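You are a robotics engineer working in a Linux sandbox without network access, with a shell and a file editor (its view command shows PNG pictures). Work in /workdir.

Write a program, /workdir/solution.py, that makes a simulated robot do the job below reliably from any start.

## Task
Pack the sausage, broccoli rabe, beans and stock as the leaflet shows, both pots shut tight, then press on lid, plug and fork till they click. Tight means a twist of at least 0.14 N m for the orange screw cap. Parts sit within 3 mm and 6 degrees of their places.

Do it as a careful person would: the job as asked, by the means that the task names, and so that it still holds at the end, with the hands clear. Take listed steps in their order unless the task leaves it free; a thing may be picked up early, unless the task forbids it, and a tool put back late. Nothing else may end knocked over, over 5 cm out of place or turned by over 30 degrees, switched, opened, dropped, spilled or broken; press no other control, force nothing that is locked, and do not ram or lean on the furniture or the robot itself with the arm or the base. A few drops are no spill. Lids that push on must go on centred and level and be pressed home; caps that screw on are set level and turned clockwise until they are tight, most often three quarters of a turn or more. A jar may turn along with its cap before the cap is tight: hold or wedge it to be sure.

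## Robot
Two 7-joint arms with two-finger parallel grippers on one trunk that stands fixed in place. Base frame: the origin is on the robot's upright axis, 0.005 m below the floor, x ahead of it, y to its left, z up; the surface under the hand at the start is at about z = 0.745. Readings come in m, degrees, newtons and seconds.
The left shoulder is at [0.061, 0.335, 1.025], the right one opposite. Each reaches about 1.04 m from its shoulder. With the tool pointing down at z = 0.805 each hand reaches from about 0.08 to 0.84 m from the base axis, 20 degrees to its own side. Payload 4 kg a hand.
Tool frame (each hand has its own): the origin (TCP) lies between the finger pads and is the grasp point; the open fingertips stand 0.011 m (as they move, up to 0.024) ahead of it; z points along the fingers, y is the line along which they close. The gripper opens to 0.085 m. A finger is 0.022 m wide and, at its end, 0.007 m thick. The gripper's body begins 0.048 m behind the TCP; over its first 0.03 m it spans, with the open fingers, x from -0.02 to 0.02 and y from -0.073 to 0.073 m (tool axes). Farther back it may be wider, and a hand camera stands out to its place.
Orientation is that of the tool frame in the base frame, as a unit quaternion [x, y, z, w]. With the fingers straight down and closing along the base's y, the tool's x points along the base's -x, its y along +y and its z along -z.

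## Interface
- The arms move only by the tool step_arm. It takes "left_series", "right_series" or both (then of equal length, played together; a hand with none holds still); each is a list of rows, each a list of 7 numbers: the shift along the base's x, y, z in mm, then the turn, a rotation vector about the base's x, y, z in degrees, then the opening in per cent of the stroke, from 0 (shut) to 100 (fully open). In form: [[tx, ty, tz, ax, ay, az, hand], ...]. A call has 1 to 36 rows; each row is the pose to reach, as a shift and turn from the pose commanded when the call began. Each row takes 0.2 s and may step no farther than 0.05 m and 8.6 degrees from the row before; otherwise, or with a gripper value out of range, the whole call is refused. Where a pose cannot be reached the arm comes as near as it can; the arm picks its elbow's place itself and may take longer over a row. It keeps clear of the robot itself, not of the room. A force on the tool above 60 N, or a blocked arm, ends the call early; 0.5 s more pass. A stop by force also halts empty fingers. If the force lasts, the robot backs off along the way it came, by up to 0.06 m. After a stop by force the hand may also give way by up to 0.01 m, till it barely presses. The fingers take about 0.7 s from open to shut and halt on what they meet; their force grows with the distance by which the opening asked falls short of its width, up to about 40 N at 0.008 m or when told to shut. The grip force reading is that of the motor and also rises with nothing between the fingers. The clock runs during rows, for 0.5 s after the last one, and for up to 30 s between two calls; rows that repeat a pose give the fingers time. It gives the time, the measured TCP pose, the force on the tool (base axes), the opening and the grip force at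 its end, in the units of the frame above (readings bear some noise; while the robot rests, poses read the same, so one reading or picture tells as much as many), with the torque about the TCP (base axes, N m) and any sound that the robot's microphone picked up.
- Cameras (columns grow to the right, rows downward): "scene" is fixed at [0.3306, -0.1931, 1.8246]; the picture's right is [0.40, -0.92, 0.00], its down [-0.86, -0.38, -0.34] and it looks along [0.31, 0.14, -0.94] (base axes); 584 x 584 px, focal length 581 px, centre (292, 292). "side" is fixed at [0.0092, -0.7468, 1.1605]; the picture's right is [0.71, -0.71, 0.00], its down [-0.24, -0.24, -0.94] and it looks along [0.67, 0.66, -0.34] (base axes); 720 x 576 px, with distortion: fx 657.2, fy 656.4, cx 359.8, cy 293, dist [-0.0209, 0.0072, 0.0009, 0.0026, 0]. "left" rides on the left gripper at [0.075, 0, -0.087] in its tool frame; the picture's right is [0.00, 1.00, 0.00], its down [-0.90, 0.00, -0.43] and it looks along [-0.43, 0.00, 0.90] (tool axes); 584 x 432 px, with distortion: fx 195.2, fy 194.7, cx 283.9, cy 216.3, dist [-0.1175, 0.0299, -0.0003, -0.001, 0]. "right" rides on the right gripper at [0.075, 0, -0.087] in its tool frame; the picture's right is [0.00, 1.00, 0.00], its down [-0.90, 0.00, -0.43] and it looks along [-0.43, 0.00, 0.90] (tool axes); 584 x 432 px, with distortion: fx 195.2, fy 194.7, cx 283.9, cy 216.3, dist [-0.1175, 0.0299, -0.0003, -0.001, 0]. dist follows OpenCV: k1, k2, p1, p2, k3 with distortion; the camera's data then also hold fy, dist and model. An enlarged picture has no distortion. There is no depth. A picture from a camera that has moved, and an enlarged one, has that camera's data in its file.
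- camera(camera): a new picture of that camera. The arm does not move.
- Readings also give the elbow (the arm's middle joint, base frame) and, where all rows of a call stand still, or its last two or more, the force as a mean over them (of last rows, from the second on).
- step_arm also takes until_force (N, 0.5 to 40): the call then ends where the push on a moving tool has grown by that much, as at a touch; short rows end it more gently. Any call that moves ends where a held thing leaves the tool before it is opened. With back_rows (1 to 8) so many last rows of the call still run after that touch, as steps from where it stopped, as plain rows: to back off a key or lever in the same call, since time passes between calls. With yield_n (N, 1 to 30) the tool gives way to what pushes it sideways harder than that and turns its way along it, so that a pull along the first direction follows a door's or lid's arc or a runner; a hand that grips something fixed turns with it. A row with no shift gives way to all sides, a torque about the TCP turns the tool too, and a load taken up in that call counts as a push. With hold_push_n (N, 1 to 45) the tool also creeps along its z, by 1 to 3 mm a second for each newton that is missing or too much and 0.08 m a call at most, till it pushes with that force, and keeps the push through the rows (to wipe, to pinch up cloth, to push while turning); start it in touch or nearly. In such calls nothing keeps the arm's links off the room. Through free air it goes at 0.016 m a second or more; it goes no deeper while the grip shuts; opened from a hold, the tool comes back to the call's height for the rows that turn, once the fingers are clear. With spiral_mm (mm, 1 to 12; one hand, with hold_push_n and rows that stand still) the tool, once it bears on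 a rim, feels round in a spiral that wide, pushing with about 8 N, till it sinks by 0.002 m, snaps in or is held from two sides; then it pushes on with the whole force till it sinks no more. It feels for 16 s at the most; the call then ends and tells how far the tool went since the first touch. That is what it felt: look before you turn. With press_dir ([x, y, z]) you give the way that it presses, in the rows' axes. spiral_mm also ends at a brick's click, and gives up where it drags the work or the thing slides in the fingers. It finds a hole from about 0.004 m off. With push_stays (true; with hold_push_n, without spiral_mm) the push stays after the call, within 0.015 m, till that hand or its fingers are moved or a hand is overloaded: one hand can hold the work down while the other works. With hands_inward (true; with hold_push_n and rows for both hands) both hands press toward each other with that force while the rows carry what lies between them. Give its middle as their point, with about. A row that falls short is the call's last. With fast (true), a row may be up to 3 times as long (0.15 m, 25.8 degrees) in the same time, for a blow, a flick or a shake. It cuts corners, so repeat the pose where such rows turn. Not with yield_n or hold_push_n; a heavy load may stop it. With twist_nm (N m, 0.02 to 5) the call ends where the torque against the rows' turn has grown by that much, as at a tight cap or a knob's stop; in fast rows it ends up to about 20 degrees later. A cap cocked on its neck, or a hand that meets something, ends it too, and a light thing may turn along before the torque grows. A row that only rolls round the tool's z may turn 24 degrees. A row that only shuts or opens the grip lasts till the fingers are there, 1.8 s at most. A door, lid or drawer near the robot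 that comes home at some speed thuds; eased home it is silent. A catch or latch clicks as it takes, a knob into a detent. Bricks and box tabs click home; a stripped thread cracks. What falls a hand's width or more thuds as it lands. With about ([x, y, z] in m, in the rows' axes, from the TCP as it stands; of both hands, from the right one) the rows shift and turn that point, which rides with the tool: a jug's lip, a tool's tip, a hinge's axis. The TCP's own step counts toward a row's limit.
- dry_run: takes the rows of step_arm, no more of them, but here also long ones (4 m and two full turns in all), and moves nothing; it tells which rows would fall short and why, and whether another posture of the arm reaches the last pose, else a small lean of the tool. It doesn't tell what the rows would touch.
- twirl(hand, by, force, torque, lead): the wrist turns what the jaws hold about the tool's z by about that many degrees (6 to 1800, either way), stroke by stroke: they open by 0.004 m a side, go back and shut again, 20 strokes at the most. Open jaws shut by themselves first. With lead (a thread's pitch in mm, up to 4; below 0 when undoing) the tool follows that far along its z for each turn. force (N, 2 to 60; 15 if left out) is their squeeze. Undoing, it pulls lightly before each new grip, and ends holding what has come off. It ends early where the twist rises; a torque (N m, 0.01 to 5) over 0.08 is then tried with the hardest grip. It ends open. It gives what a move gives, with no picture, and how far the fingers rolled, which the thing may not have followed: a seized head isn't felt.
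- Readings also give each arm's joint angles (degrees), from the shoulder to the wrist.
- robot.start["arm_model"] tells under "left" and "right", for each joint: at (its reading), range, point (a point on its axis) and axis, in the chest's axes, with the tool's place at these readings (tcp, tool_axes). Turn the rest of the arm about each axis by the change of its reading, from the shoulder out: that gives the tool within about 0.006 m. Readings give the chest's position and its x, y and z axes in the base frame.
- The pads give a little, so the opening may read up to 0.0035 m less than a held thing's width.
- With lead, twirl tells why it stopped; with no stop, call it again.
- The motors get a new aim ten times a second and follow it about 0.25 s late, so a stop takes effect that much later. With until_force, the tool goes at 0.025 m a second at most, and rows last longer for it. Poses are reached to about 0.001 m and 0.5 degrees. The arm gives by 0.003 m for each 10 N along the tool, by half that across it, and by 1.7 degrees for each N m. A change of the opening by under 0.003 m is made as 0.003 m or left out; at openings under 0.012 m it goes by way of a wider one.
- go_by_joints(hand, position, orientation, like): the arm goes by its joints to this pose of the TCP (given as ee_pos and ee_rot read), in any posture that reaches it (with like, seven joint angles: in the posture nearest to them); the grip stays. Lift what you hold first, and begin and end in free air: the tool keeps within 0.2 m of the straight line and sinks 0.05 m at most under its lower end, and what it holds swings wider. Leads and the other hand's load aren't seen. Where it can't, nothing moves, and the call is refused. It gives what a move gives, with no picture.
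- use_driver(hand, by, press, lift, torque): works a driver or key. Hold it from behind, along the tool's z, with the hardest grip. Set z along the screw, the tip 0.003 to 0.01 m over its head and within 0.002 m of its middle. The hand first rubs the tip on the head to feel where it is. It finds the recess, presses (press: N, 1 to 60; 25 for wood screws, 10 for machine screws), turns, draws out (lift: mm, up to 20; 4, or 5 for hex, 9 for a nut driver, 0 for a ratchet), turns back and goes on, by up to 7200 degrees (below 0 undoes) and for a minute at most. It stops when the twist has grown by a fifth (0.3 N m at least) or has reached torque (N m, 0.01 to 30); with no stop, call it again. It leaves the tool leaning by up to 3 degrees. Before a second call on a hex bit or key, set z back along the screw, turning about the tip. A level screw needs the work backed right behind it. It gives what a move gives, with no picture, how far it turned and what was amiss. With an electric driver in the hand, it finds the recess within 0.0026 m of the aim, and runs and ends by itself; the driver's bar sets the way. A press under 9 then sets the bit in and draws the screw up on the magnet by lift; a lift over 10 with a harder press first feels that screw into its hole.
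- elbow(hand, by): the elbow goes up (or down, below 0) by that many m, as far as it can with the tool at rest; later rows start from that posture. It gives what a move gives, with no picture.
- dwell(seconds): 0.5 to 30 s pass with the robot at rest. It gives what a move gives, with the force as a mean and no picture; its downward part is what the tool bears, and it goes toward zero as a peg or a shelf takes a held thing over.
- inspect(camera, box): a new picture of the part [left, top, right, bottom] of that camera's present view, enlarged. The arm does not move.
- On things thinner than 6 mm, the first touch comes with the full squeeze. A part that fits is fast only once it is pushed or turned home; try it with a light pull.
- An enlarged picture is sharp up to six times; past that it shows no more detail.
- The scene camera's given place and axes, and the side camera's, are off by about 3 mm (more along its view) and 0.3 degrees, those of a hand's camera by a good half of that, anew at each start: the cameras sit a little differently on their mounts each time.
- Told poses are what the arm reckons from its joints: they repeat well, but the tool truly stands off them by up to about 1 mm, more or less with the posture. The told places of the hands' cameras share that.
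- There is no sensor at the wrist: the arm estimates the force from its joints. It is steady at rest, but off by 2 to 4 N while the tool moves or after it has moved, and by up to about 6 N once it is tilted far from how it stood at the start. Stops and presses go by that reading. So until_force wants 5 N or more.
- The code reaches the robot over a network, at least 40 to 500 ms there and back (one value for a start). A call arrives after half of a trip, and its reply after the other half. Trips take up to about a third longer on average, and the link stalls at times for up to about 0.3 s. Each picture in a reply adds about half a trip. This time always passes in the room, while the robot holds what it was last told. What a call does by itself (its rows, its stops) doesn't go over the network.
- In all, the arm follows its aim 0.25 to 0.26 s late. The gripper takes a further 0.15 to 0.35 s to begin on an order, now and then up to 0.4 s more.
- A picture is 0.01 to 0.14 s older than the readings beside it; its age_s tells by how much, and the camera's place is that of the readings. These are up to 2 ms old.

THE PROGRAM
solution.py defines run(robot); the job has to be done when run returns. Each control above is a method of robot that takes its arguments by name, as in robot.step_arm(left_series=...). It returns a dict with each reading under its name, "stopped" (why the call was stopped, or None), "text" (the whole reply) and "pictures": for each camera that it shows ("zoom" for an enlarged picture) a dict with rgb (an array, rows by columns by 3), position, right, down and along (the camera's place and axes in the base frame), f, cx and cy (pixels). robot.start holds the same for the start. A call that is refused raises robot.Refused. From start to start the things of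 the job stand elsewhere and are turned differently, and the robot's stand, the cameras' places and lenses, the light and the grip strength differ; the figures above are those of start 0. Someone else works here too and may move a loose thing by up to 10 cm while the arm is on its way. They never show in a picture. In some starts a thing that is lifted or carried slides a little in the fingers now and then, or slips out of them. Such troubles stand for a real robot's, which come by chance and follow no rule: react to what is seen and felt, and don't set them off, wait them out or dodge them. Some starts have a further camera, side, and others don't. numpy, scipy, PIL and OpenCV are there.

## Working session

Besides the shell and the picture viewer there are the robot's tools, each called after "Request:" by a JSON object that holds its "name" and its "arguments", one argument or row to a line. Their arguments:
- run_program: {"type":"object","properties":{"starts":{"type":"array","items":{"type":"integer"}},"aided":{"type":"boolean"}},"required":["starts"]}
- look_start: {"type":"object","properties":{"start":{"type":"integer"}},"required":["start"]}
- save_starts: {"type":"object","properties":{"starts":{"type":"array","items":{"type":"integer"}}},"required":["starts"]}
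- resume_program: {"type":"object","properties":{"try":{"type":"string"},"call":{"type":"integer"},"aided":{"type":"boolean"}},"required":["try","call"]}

Start 0 reads:
time_s: 0.0
left_ee_pos: [0.5379, 0.0787, 1.0347]
left_ee_rot: [0.0, 1.0, 0.0, 0.0]
left_wrist_force: [0.0, 0.0, 0.0]
left_moment: [0.0, 0.0, 0.0]
left_finger_gap: 0.0852
left_gripper_force: 0.0
left_joint angles: [13.1, 35.7, -29.2, 62.8, 16.6, 85.3, 141.1]
left_elbow: [0.298, 0.2809, 1.3681]
right_ee_pos: [0.5268, -0.4597, 1.0537]
right_ee_rot: [0.0, 1.0, 0.0, 0.002]
right_wrist_force: [0.0, 0.0, 0.0]
right_moment: [0.0, 0.0, 0.0]
right_finger_gap: 0.0852
right_gripper_force: 0.0
right_joint angles: [17.1, 30.9, 57.4, 75.5, -25.8, 86.7, -142.3]
right_elbow: [0.2739, -0.2729, 1.383]
chest position: [-0.0001, -0.0001, 1.0247]
chest axes: [[1.0, -0.0001, 0.0], [0.0001, 1.0, 0.0], [0.0, 0.0, 1.0]]
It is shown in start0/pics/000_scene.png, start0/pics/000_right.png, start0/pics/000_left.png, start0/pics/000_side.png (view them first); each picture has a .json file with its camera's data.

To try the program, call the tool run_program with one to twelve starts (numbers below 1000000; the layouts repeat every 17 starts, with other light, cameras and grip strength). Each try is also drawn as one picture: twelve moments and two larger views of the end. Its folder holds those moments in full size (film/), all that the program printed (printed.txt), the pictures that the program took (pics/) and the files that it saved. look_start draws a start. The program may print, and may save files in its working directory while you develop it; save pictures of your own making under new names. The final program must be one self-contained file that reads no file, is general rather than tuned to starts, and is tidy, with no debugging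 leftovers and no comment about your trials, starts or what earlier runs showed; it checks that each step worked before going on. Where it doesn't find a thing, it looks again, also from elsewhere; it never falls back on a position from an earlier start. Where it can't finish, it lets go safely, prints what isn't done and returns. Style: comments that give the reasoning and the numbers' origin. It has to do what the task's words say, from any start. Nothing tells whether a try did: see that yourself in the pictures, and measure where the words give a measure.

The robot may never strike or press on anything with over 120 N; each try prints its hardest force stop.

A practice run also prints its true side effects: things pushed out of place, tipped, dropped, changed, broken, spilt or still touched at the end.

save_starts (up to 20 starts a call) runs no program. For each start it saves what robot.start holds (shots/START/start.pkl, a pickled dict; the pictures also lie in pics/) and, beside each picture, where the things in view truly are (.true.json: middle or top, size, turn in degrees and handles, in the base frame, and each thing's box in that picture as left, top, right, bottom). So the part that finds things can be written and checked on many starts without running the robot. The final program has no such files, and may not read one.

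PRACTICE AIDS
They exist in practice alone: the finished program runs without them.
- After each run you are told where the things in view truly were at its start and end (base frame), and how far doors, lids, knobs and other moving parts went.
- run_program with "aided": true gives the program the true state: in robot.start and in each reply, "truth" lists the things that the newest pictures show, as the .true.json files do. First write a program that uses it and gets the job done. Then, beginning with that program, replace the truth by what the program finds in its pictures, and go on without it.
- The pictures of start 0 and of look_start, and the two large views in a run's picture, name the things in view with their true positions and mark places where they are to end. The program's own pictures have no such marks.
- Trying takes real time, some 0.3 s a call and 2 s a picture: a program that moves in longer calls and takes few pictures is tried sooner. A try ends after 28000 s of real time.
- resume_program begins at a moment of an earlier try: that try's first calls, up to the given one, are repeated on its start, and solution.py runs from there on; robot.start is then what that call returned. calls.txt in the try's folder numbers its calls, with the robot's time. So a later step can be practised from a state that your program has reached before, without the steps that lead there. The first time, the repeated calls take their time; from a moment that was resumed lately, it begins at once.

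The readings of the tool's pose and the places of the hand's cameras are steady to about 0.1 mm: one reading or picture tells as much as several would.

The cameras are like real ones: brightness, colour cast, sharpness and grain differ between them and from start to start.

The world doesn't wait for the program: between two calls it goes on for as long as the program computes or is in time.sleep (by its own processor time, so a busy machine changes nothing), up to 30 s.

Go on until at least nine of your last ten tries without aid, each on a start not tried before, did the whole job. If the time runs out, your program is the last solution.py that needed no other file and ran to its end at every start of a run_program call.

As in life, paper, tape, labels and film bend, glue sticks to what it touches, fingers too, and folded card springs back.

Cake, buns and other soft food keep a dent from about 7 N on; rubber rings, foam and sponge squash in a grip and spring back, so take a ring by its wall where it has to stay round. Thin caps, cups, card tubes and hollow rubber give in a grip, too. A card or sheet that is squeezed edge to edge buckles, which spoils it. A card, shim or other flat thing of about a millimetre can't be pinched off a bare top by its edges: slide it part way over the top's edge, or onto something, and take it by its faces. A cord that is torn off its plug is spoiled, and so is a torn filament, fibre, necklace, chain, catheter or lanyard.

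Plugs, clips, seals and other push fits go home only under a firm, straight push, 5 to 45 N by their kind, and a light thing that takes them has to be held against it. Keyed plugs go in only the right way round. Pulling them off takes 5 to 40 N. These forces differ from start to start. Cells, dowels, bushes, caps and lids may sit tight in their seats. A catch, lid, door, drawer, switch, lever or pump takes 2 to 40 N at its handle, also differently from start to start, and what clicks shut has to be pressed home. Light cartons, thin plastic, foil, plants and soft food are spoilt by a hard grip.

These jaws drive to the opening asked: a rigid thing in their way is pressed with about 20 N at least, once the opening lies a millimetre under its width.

```bash
cd /workdir; ls -laR . | head -60; cat start0/pics/*.json; nproc; free -g
```

```text
.:
total 16
drwxr-xr-x  4 agent agent 4096 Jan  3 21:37 .
drwxr-xr-x 22 root  root  4096 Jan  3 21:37 ..
drwxr-xr-x  2 agent agent 4096 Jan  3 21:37 pics
drwxr-xr-x  3 agent agent 4096 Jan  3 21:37 start0

./pics:
total 8
drwxr-xr-x 2 agent agent 4096 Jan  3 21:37 .
drwxr-xr-x 4 agent agent 4096 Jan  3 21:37 ..

./start0:
total 12
drwxr-xr-x 3 agent agent 4096 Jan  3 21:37 .
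drwxr-xr-x 4 agent agent 4096 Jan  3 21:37 ..
drwxr-xr-x 2 agent agent 4096 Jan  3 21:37 pics

./start0/pics:
total 1744
drwxr-xr-x 2 agent agent   4096 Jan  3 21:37 .
drwxr-xr-x 3 agent agent   4096 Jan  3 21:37 ..
-rw-r--r-- 1 agent agent    274 Jan  1  1970 000_left.json
-rw-r--r-- 1 agent agent 357613 Jan  1  1970 000_left.png
-rw-r--r-- 1 agent agent    277 Jan  1  1970 000_right.json
-rw-r--r-- 1 agent agent 376468 Jan  1  1970 000_right.png
-rw-r--r-- 1 agent agent    197 Jan  1  1970 000_scene.json
-rw-r--r-- 1 agent agent 470703 Jan  1  1970 000_scene.png
-rw-r--r-- 1 agent agent    276 Jan  1  1970 000_side.json
-rw-r--r-- 1 agent agent 550778 Jan  1  1970 000_side.png
{"position": [0.4625, 0.0793, 1.1223], "right": [-0.0002, 1.0, 0.0001], "down": [0.9031, 0.0001, 0.4295], "along": [0.4295, 0.0002, -0.9031], "f": 195.2, "cx": 283.9, "cy": 216.3, "fy": 194.7, "dist": [-0.1175, 0.0299, -0.0003, -0.001, 0], "model": "radial", "age_s": 0.107}{"position": [0.4508, -0.4601, 1.1393], "right": [-0.0006, 1.0, -0.0011], "down": [0.9018, 0.0011, 0.4322], "along": [0.4322, -0.0007, -0.9018], "f": 195.2, "cx": 283.9, "cy": 216.3, "fy": 194.7, "dist": [-0.1175, 0.0299, -0.0003, -0.001, 0], "model": "radial", "age_s": 0.102}{"position": [0.3306, -0.1931, 1.8246], "right": [0.4028, -0.9153, 0.0], "down": [-0.8596, -0.3783, -0.3435], "along": [0.3144, 0.1384, -0.9392], "f": 581.1, "cx": 292.0, "cy": 292.0, "age_s": 0.1}{"position": [0.0092, -0.7468, 1.1605], "right": [0.7055, -0.7087, 0.0], "down": [-0.2378, -0.2368, -0.942], "along": [0.6676, 0.6646, -0.3356], "f": 657.2, "cx": 359.8, "cy": 293.0, "fy": 656.4, "dist": [-0.0209, 0.0072, 0.0009, 0.0026, 0], "model": "radial", "age_s": 0.109}2
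               total        used        free      shared  buff/cache   available
Mem:               3           0           3           0           0           3
Swap:              0           0           0
```

View /workdir/start0/pics/000_scene.png

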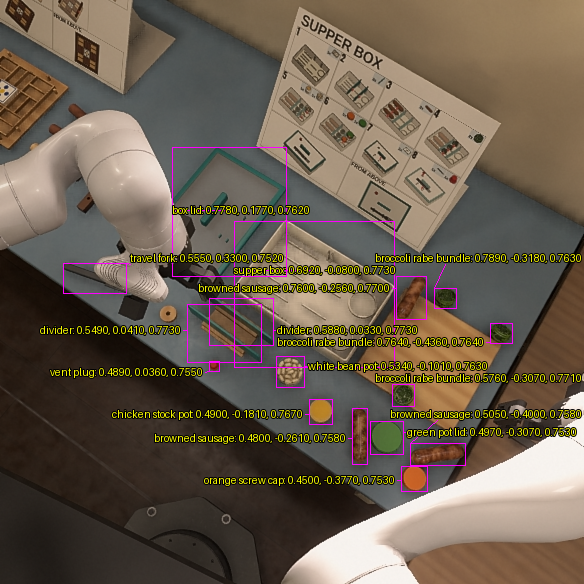

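View /workdir/start0/pics/000_right.png

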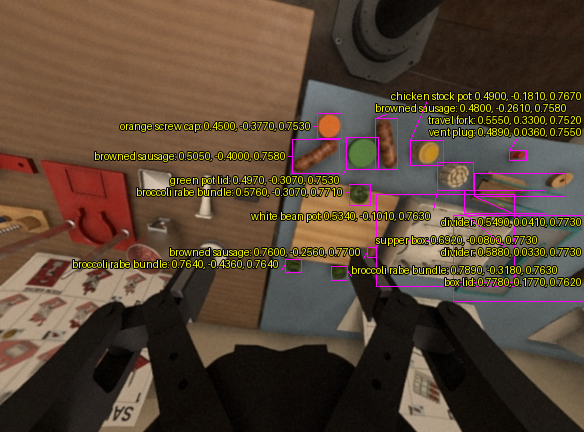

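View /workdir/start0/pics/000_left.png

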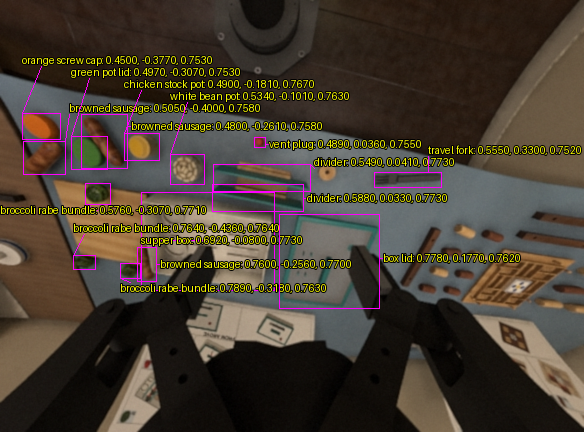

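View /workdir/start0/pics/000_side.png

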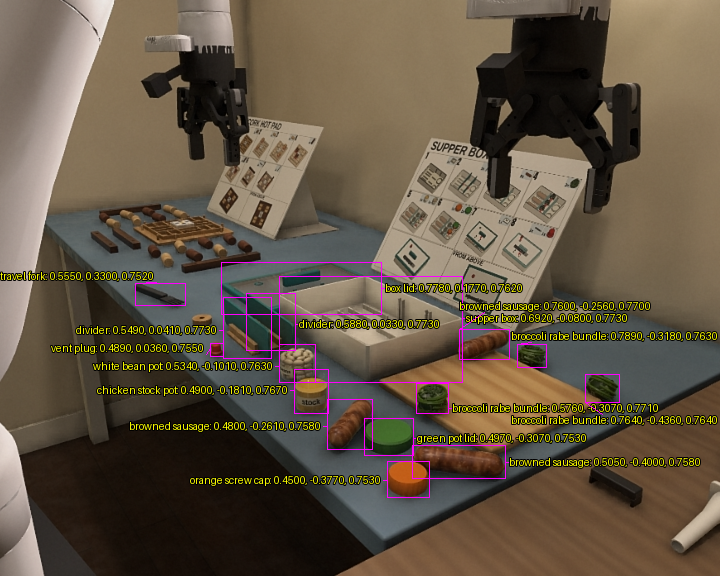

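Request:
{"name": "save_starts", "arguments": {
  "starts": [0,1,2,3,4,5,6,7,8,9,10,11,12,13,14,15,16]
}}

```text
shots/0: start.pkl, pics/000_scene.true.json, pics/000_right.true.json, pics/000_left.true.json, pics/000_side.true.json
shots/1: start.pkl, pics/000_scene.true.json, pics/000_right.true.json, pics/000_left.true.json, pics/000_side.true.json
shots/2: start.pkl, pics/000_scene.true.json, pics/000_right.true.json, pics/000_left.true.json, pics/000_side.true.json
shots/3: start.pkl, pics/000_scene.true.json, pics/000_right.true.json, pics/000_left.true.json, pics/000_side.true.json
shots/4: start.pkl, pics/000_scene.true.json, pics/000_right.true.json, pics/000_left.true.json, pics/000_side.true.json
shots/5: start.pkl, pics/000_scene.true.json, pics/000_right.true.json, pics/000_left.true.json, pics/000_side.true.json
shots/6: start.pkl, pics/000_scene.true.json, pics/000_right.true.json, pics/000_left.true.json, pics/000_side.true.json
shots/7: start.pkl, pics/000_scene.true.json, pics/000_right.true.json, pics/000_left.true.json, pics/000_side.true.json
shots/8: start.pkl, pics/000_scene.true.json, pics/000_right.true.json, pics/000_left.true.json, pics/000_side.true.json
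shots/9: start.pkl, pics/000_scene.true.json, pics/000_right.true.json, pics/000_left.true.json, pics/000_side.true.json
shots/10: start.pkl, pics/000_scene.true.json, pics/000_right.true.json, pics/000_left.true.json, pics/000_side.true.json
shots/11: start.pkl, pics/000_scene.true.json, pics/000_right.true.json, pics/000_left.true.json, pics/000_side.true.json
shots/12: start.pkl, pics/000_scene.true.json, pics/000_right.true.json, pics/000_left.true.json, pics/000_side.true.json
shots/13: start.pkl, pics/000_scene.true.json, pics/000_right.true.json, pics/000_left.true.json, pics/000_side.true.json
shots/14: start.pkl, pics/000_scene.true.json, pics/000_right.true.json, pics/000_left.true.json, pics/000_side.true.json
shots/15: start.pkl, pics/000_scene.true.json, pics/000_right.true.json, pics/000_left.true.json, pics/000_side.true.json
shots/16: start.pkl, pics/000_scene.true.json, pics/000_right.true.json, pics/000_left.true.json, pics/000_side.true.json
```

```bash
cd /workdir; cat > solution.py <<'E'
def run(robot):
    print(robot.start['text'])
    print(robot.start.keys())
    print(robot.start['arm_model'])
    print(robot.start.get('truth'))
    for box in ([250,0,510,260],[280,20,380,120],[360,70,460,170],[410,100,510,200],[265,80,365,180],[340,130,440,230],[225,210,405,390],[160,135,300,275],[175,285,275,385],[270,340,370,440]):
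        r=robot.inspect(camera='scene',box=box)
        print(r['text'])
    for box in ([370,130,600,330],[260,260,470,400],[200,270,330,400],[120,260,200,320]):
        r=robot.inspect(camera='side',box=box)
E
```

```text
(no output)
```

Request:
{"name": "run_program", "arguments": {
  "starts": [0],
  "aided": true
}}

```text
start 0: the program ran to its end; ended at 4 s after 14 calls; force stops 0; side effects: none; picture: runs/002_start0/film.png
truly, at the start (base frame, m): supper box middle [0.692, -0.08, 0.773], turned -100.0 degrees; divider middle [0.549, 0.041, 0.773], turned -12.0 degrees; divider middle [0.588, 0.033, 0.773], turned -12.0 degrees; browned sausage middle [0.505, -0.4, 0.758], turned 122.0 degrees; broccoli rabe bundle middle [0.789, -0.318, 0.763], turned -110.0 degrees; browned sausage middle [0.48, -0.261, 0.758], turned -158.0 degrees; broccoli rabe bundle middle [0.576, -0.307, 0.771], turned -67.0 degrees; browned sausage middle [0.76, -0.256, 0.77], turned 173.0 degrees; broccoli rabe bundle middle [0.764, -0.436, 0.764], turned 152.0 degrees; white bean pot middle [0.534, -0.101, 0.763], turned -109.0 degrees; chicken stock pot middle [0.49, -0.181, 0.767], turned -43.0 degrees; green pot lid middle [0.497, -0.307, 0.753], turned -100.0 degrees; orange screw cap middle [0.45, -0.377, 0.753], turned -98.0 degrees; box lid middle [0.778, 0.177, 0.762], turned -10.0 degrees; vent plug middle [0.489, 0.036, 0.755], turned -122.0 degrees; travel fork middle [0.555, 0.33, 0.752], turned -86.0 degrees
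truly, at the end (base frame, m): supper box middle [0.692, -0.08, 0.773], turned -100.0 degrees; divider middle [0.549, 0.041, 0.773], turned -12.0 degrees; divider middle [0.588, 0.033, 0.773], turned -12.0 degrees; browned sausage middle [0.505, -0.4, 0.758], turned 122.0 degrees; broccoli rabe bundle middle [0.789, -0.318, 0.763], turned -110.0 degrees; browned sausage middle [0.48, -0.261, 0.758], turned -158.0 degrees; broccoli rabe bundle middle [0.576, -0.307, 0.771], turned -67.0 degrees; browned sausage middle [0.76, -0.256, 0.77], turned 173.0 degrees; broccoli rabe bundle middle [0.764, -0.436, 0.764], turned 152.0 degrees; white bean pot middle [0.534, -0.101, 0.763], turned -109.0 degrees; chicken stock pot middle [0.49, -0.181, 0.767], turned -43.0 degrees; green pot lid middle [0.497, -0.307, 0.753], turned -100.0 degrees; orange screw cap middle [0.45, -0.377, 0.753], turned -98.0 degrees; box lid middle [0.778, 0.177, 0.762], turned -10.0 degrees; vent plug middle [0.489, 0.036, 0.755], turned -122.0 degrees; travel fork middle [0.555, 0.33, 0.752], turned -86.0 degrees
 'centre': [0.588, 0.033, 0.773], 'size': [0.004, 0.168, 0.046], 'yaw': -12.0, 'tilt': 0, 'foot_top_z': [0.75, 0.796]}, {'name': 'browned sausage', 'centre': [0.505, -0.4, 0.758], 'size': [0.095, 0.025, 0.025], 'yaw': 122.0, 'tilt': 135, 'foot_top_z': [0.74, 0.775]}, {'name': 'broccoli rabe bundle', 'centre': [0.789, -0.318, 0.763], 'size': [0.04, 0.04, 0.028], 'yaw': -110.0, 'tilt': 18, 'foot_top_z': [0.742, 0.784]}, {'name': 'browned sausage', 'centre': [0.48, -0.261, 0.758], 'size': [0.095, 0.025, 0.025], 'yaw': -158.0, 'tilt': 0, 'foot_top_z': [0.745, 0.77]}, {'name': 'broccoli rabe bundle', 'centre': [0.576, -0.307, 0.771], 'size': [0.04, 0.04, 0.028], 'yaw': -67.0, 'tilt': 0, 'foot_top_z':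 [0.757, 0.785]}, {'name': 'browned sausage', 'centre': [0.76, -0.256, 0.77], 'size': [0.095, 0.025, 0.025], 'yaw': 173.0, 'tilt': 0, 'foot_top_z': [0.757, 0.782]}, {'name': 'broccoli rabe bundle', 'centre': [0.764, -0.436, 0.764], 'size': [0.04, 0.04, 0.028], 'yaw': 152.0, 'tilt': 32, 'foot_top_z': [0.739, 0.789]}, {'name': 'white bean pot', 'centre': [0.534, -0.101, 0.763], 'size': [0.051, 0.051, 0.036], 'yaw': -109.0, 'tilt': 0, 'foot_top_z': [0.745, 0.781]}, {'name': 'chicken stock pot', 'centre': [0.49, -0.181, 0.767], 'size': [0.042, 0.042, 0.044], 'yaw': -43.0, 'tilt': 0, 'foot_top_z': [0.745, 0.789]}, {'name': 'green pot lid', 'centre': [0.497, -0.307, 0.753], 'size': [0.058, 0.057, 0.015], 'yaw': -100.0, 'tilt': 0, 'foot_top_z': [0.745, 0.76]}, {'name': 'orange screw cap', 'centre': [0.45, -0.377, 0.753], 'size': [0.042, 0.042, 0.015], 'yaw': -98.0, 'tilt': 0, 'foot_top_z': [0.745, 0.76]}, {'name': 'box lid', 'centre': [0.778, 0.177, 0.762], 'size': [0.259, 0.183, 0.034], 'yaw': -10.0, 'tilt': 0, 'foot_top_z': [0.745, 0.779]}, {'name': 'vent plug', 'centre': [0.489, 0.036, 0.755], 'size': [0.018, 0.018, 0.02], 'yaw': -122.0, 'tilt': 0, 'foot_top_z': [0.745, 0.765]}, {'name': 'travel fork', 'centre': [0.555, 0.33, 0.752], 'size': [0.14, 0.022, 0.013], 'yaw': -86.0, 'tilt': 0, 'foot_top_z': [0.745, 0.758]}]
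2.25 times; it has an f, cx and cy of its own
5.84 times; it has an f, cx and cy of its own
5.84 times; it has an f, cx and cy of its own
5.84 times; it has an f, cx and cy of its own
5.84 times; it has an f, cx and cy of its own
5.84 times; it has an f, cx and cy of its own
3.24 times; it has an f, cx and cy of its own
4.17 times; it has an f, cx and cy of its own
5.84 times; it has an f, cx and cy of its own
5.84 times; it has an f, cx and cy of its own
```

```bash
cd /workdir; ls -R runs; head -c 7000 runs/002_start0/printed.txt; cat runs/002_start0/calls.txt; cat shots/0/pics/000_scene.true.json; cat runs/002_start0/pics/001*.json
```

```text
runs:
002_start0

runs/002_start0:
calls.txt
film
film.png
pics
printed.txt
solution.py

runs/002_start0/film:
00_0s.png
01_0s.png
02_0s.png
03_0s.png
04_0s.png
05_0s.png
06_4s.png
07_4s.png
08_4s.png
09_4s.png
10_4s.png
11_4s.png

runs/002_start0/pics:
000_left.json
000_left.png
000_right.json
000_right.png
000_scene.json
000_scene.png
000_side.json
000_side.png
001_zoom.json
001_zoom.png
002_zoom.json
002_zoom.png
003_zoom.json
003_zoom.png
004_zoom.json
004_zoom.png
005_zoom.json
005_zoom.png
006_zoom.json
006_zoom.png
007_zoom.json
007_zoom.png
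008_zoom.json
008_zoom.png
009_zoom.json
009_zoom.png
010_zoom.json
010_zoom.png
011_zoom.json
011_zoom.png
012_zoom.json
012_zoom.png
013_zoom.json
013_zoom.png
014_zoom.json
014_zoom.png
time_s: 0.0
left_ee_pos: [0.5379, 0.0787, 1.0347]
left_ee_rot: [0.0, 1.0, 0.0, 0.0]
left_wrist_force: [0.0, 0.0, 0.0]
left_moment: [0.0, 0.0, 0.0]
left_finger_gap: 0.0852
left_gripper_force: 0.0
left_joint angles: [13.1, 35.7, -29.2, 62.8, 16.6, 85.3, 141.1]
left_elbow: [0.298, 0.2809, 1.3681]
right_ee_pos: [0.5268, -0.4597, 1.0537]
right_ee_rot: [0.0, 1.0, 0.0, 0.002]
right_wrist_force: [0.0, 0.0, 0.0]
right_moment: [0.0, 0.0, 0.0]
right_finger_gap: 0.0852
right_gripper_force: 0.0
right_joint angles: [17.1, 30.9, 57.4, 75.5, -25.8, 86.7, -142.3]
right_elbow: [0.2739, -0.2729, 1.383]
chest position: [-0.0001, -0.0001, 1.0247]
chest axes: [[1.0, -0.0001, 0.0], [0.0001, 1.0, 0.0], [0.0, 0.0, 1.0]]
dict_keys(['stopped', 'text', 'time_s', 'left_ee_pos', 'left_ee_rot', 'left_wrist_force', 'left_moment', 'left_finger_gap', 'left_gripper_force', 'left_joint angles', 'left_elbow', 'right_ee_pos', 'right_ee_rot', 'right_wrist_force', 'right_moment', 'right_finger_gap', 'right_gripper_force', 'right_joint angles', 'right_elbow', 'chest position', 'chest axes', 'truth', 'pictures', 'arm_model'])
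{'left': {'at': [13.14, 35.69, -29.18, 62.8, 16.59, 85.32, 141.05], 'range': [[-175.0, 175.0], [-126.0, 126.0], [-175.0, 175.0], [2.0, 145.0], [-175.0, 175.0], [-117.0, 117.0], [-175.0, 175.0]], 'point': [[0.06, 0.33, -0.1284], [0.0612, 0.3352, 0.0], [0.1822, 0.3135, 0.1709], [0.298, 0.2808, 0.3435], [0.4559, 0.1454, 0.3283], [0.5379, 0.0789, 0.3196], [0.5378, 0.0788, 0.1522]], 'axis': [[0.0, 0.0, -1.0], [0.2273, 0.9738, 0.0], [0.5682, -0.1326, 0.8122], [0.5841, 0.7602, -0.2845], [0.7753, -0.6263, -0.0818], [0.6284, 0.7779, 0.0001], [0.0, 0.0001, -1.0]], 'slides': [False, False, False, False, False, False, False], 'tcp': [0.5378, 0.0788, 0.0101], 'tool_axes': [[-1.0, -0.0002, 0.0], [-0.0002, 1.0, 0.0001], [0.0, 0.0001, -1.0]]}, 'right': {'at': [17.1, 30.94, 57.36, 75.52, -25.76, 86.74, -142.32], 'range': [[-175.0, 175.0], [-126.0, 126.0], [-175.0, 175.0], [2.0, 145.0], [-175.0, 175.0], [-117.0, 117.0], [-175.0, 175.0]], 'point': [[0.06, -0.33, -0.1284], [0.0616, -0.3351, 0.0], [0.1668, -0.3094, 0.1804], [0.2736, -0.273, 0.3581], [0.4418, -0.3954, 0.3441], [0.5257, -0.4599, 0.3384], [0.5263, -0.4599, 0.171]], 'axis': [[0.0, 0.0, 1.0], [-0.294, 0.9558, 0.0], [-0.4914, -0.1512, -0.8577], [0.5317, 0.7279, -0.4329], [-0.7908, 0.6097, 0.054], [0.6107, 0.7919, 0.0012], [-0.003, 0.0008, 1.0]], 'slides': [False, False, False, False, False, False, False], 'tcp': [0.5267, -0.46, 0.0289], 'tool_axes': [[-1.0, -0.0008, -0.003], [-0.0008, 1.0, -0.0008], [0.003, -0.0008, -1.0]]}}
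[{'name': 'supper box', 'centre': [0.692, -0.08, 0.773], 'size': [0.252, 0.176, 0.056], 'yaw': -100.0, 'tilt': 0, 'foot_top_z': [0.745, 0.801]}, {'name': 'divider', 'centre': [0.549, 0.041, 0.773], 'size': [0.004, 0.168, 0.046], 'yaw': -12.0, 'tilt': 0, 'foot_top_z': [0.75, 0.796]}, {'name': 'divider', 'centre': [0.588, 0.033, 0.773], 'size': [0.004, 0.168, 0.046], 'yaw': -12.0, 'tilt': 0, 'foot_top_z': [0.75, 0.796]}, {'name': 'browned sausage', 'centre': [0.505, -0.4, 0.758], 'size': [0.095, 0.025, 0.025], 'yaw': 122.0, 'tilt': 135, 'foot_top_z': [0.74, 0.775]}, {'name': 'broccoli rabe bundle', 'centre': [0.789, -0.318, 0.763], 'size': [0.04, 0.04, 0.028], 'yaw': -110.0, 'tilt': 18, 'foot_top_z': [0.742, 0.784]}, {'name': 'browned sausage', 'centre': [0.48, -0.261, 0.758], 'size': [0.095, 0.025, 0.025], 'yaw': -158.0, 'tilt': 0, 'foot_top_z': [0.745, 0.77]}, {'name': 'broccoli rabe bundle', 'centre': [0.576, -0.307, 0.771], 'size': [0.04, 0.04, 0.028], 'yaw': -67.0, 'tilt': 0, 'foot_top_z': [0.757, 0.785]}, {'name': 'browned sausage', 'centre': [0.76, -0.256, 0.77], 'size': [0.095, 0.025, 0.025], 'yaw': 173.0, 'tilt': 0, 'foot_top_z': [0.757, 0.782]}, {'name': 'broccoli rabe bundle', 'centre': [0.764, -0.436, 0.764], 'size': [0.04, 0.04, 0.028], 'yaw': 152.0, 'tilt': 32, 'foot_top_z': [0.739, 0.789]}, {'name': 'white bean pot', 'centre': [0.534, -0.101, 0.763], 'size': [0.051, 0.051, 0.036], 'yaw': -109.0, 'tilt': 0, 'foot_top_z': [0.745, 0.781]}, {'name': 'chicken stock pot', 'centre': [0.49, -0.181, 0.767], 'size': [0.042, 0.042, 0.044], 'yaw': -43.0, 'tilt': 0, 'foot_top_z': [0.745, 0.789]}, {'name': 'green pot lid', 'centre': [0.497, -0.307, 0.753], 'size': [0.058, 0.057, 0.015], 'yaw': -100.0, 'tilt': 0, 'foot_top_z': [0.745, 0.76]}, {'name': 'orange screw cap', 'centre':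 [0.45, -0.377, 0.753], 'size': [0.042, 0.042, 0.015], 'yaw': -98.0, 'tilt': 0, 'foot_top_z': [0.745, 0.76]}, {'name': 'box lid', 'centre': [0.778, 0.177, 0.762], 'size': [0.259, 0.183, 0.034], 'yaw': -10.0, 'tilt': 0, 'foot_top_z': [0.745, 0.779]}, {'name': 'vent plug', 'centre': [0.489, 0.036, 0.755], 'size': [0.018, 0.018, 0.02], 'yaw': -122.0, 'tilt': 0, 'foot_top_z': [0.745, 0.765]}, {'name': 'travel fork', 'centre': [0.555, 0.33, 0.752], 'size': [0.14, 0.022, 0.013], 'yaw': -86.0, 'tilt': 0, 'foot_top_z': [0.745, 0.758]}]
2.25 times; it has an f, cx and cy of its own
5.84 times; it has an f, cx and cy of its own
5.84 times; it has an f, cx and cy of its own
5.84 times; it has an f, cx and cy of its own
5.84 times; it has an f, cx and cy of its own
5.84 times; it has an f, cx and cy of its own
3.24 times; it has an f, cx and cy of its own
4.17 times; it has an f, cx and cy of its own
5.84 times; it has an f, cx and cy of its own
5.84 times; it has an f, cx and cy of its own
1 0.1 s inspect
2 0.4 s inspect
3 0.7 s inspect
4 1.0 s inspect
5 1.4 s inspect
6 1.7 s inspect
7 2.0 s inspect
8 2.3 s inspect
9 2.6 s inspect
10 2.9 s inspect
11 3.2 s inspect
12 3.6 s inspect
13 3.9 s inspect
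14 4.2 s inspect
{"time_s": 0.0, "things": [{"name": "supper box", "centre": [0.692, -0.08, 0.773], "size": [0.252, 0.176, 0.056], "yaw": -100.0, "tilt": 0, "foot_top_z": [0.745, 0.801], "box": [234, 221, 394, 367]}, {"name": "divider", "centre": [0.549, 0.041, 0.773], "size": [0.004, 0.168, 0.046], "yaw": -12.0, "tilt": 0, "foot_top_z": [0.75, 0.796], "box": [187, 304, 261, 362]}, {"name": "divider", "centre": [0.588, 0.033, 0.773], "size": [0.004, 0.168, 0.046], "yaw": -12.0, "tilt": 0, "foot_top_z": [0.75, 0.796], "box": [209, 298, 273, 345]}, {"name": "browned sausage", "centre": [0.505, -0.4, 0.758], "size": [0.095, 0.025, 0.025], "yaw": 122.0, "tilt": 135, "foot_top_z": [0.74, 0.775], "box": [410, 443, 465, 465]}, {"name": "broccoli rabe bundle", "centre": [0.789, -0.318, 0.763], "size": [0.04, 0.04, 0.028], "yaw": -110.0, "tilt": 18, "foot_top_z": [0.742, 0.784], "box": [434, 288, 456, 308]}, {"name": "browned sausage", "centre": [0.48, -0.261, 0.758], "size": [0.095, 0.025, 0.025], "yaw": -158.0, "tilt": 0, "foot_top_z": [0.745, 0.77], "box": [352, 408, 367, 464]}, {"name": "broccoli rabe bundle", "centre": [0.576, -0.307, 0.771], "size": [0.04, 0.04, 0.028], "yaw": -67.0, "tilt": 0, "foot_top_z": [0.757, 0.785], "box": [392, 384, 414, 406]}, {"name": "browned sausage", "centre": [0.76, -0.256, 0.77], "size": [0.095, 0.025, 0.025], "yaw": 173.0, "tilt": 0, "foot_top_z": [0.757, 0.782], "box": [396, 276, 426, 319]}, {"name": "broccoli rabe bundle", "centre": [0.764, -0.436, 0.764], "size": [0.04, 0.04, 0.028], "yaw": 152.0, "tilt": 32, "foot_top_z": [0.739, 0.789], "box": [490, 323, 512, 343]}, {"name": "white bean pot", "centre": [0.534, -0.101, 0.763], "size": [0.051, 0.051, 0.036], "yaw": -109.0, "tilt": 0, "foot_top_z": [0.745, 0.781], "box": [276, 356, 304, 387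]}, {"name": "chicken stock pot", "centre": [0.49, -0.181, 0.767], "size": [0.042, 0.042, 0.044], "yaw": -43.0, "tilt": 0, "foot_top_z": [0.745, 0.789], "box": [309, 399, 332, 424]}, {"name": "green pot lid", "centre": [0.497, -0.307, 0.753], "size": [0.058, 0.057, 0.015], "yaw": -100.0, "tilt": 0, "foot_top_z": [0.745, 0.76], "box": [370, 421, 403, 454]}, {"name": "orange screw cap", "centre": [0.45, -0.377, 0.753], "size": [0.042, 0.042, 0.015], "yaw": -98.0, "tilt": 0, "foot_top_z": [0.745, 0.76], "box": [401, 466, 427, 491]}, {"name": "box lid", "centre": [0.778, 0.177, 0.762], "size": [0.259, 0.183, 0.034], "yaw": -10.0, "tilt": 0, "foot_top_z": [0.745, 0.779], "box": [172, 147, 286, 276]}, {"name": "vent plug", "centre": [0.489, 0.036, 0.755], "size": [0.018, 0.018, 0.02], "yaw": -122.0, "tilt": 0, "foot_top_z": [0.745, 0.765], "box": [209, 361, 219, 371]}, {"name": "travel fork", "centre": [0.555, 0.33, 0.752], "size": [0.14, 0.022, 0.013], "yaw": -86.0, "tilt": 0, "foot_top_z": [0.745, 0.758], "box": [63, 263, 126, 293]}]}{"position": [0.3306, -0.1931, 1.8246], "right": [0.4028, -0.9153, 0.0], "down": [-0.8596, -0.3783, -0.3435], "along": [0.3144, 0.1384, -0.9392], "f": 1305.3, "cx": 94.3, "cy": 655.9, "age_s": 0.107}
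```

```bash
cd /workdir; mkdir -p tmp dev; cat > dev/mont.py <<'E'
import sys
from PIL import Image, ImageDraw
def mont(out, files, cols, w=None, label=True):
    ims=[Image.open(f).convert('RGB') if isinstance(f,str) else Image.fromarray(f) for f in files]
    if w: ims=[i.resize((w,int(i.height*w/i.width)),Image.LANCZOS) for i in ims]
    W=max(i.width for i in ims);H=max(i.height for i in ims)
    rows=(len(ims)+cols-1)//cols
    m=Image.new('RGB',(W*cols,H*rows))
    d=ImageDraw.Draw(m)
    for k,i in enumerate(ims):
        m.paste(i,((k%cols)*W,(k//cols)*H))
        if label and isinstance(files[k],str): d.text(((k%cols)*W+2,(k//cols)*H+2),files[k].replace('runs/','').replace('pics/',''),fill=(255,255,0))
    m.save(out)
if __name__=='__main__':
    mont(sys.argv[1],sys.argv[4:],int(sys.argv[2]),int(sys.argv[3]) or None)
E
P=runs/002_start0/pics; python3 dev/mont.py tmp/a.png 3 0 $P/00[1-6]_zoom.png;  python3 dev/mont.py tmp/b.png 2 0 $P/00[7-9]_zoom.png $P/010_zoom.png; python3 dev/mont.py tmp/c.png 2 0 $P/01[1-4]_zoom.png; python3 dev/mont.py tmp/d.png 3 0 shots/{1,2,3,4,5,6,7,8,9}/pics/000_scene.png;  python3 dev/mont.py tmp/e.png 3 0 shots/{10,11,12,13,14,15,16,0}/pics/000_scene.png
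```

```text
(no output)
```

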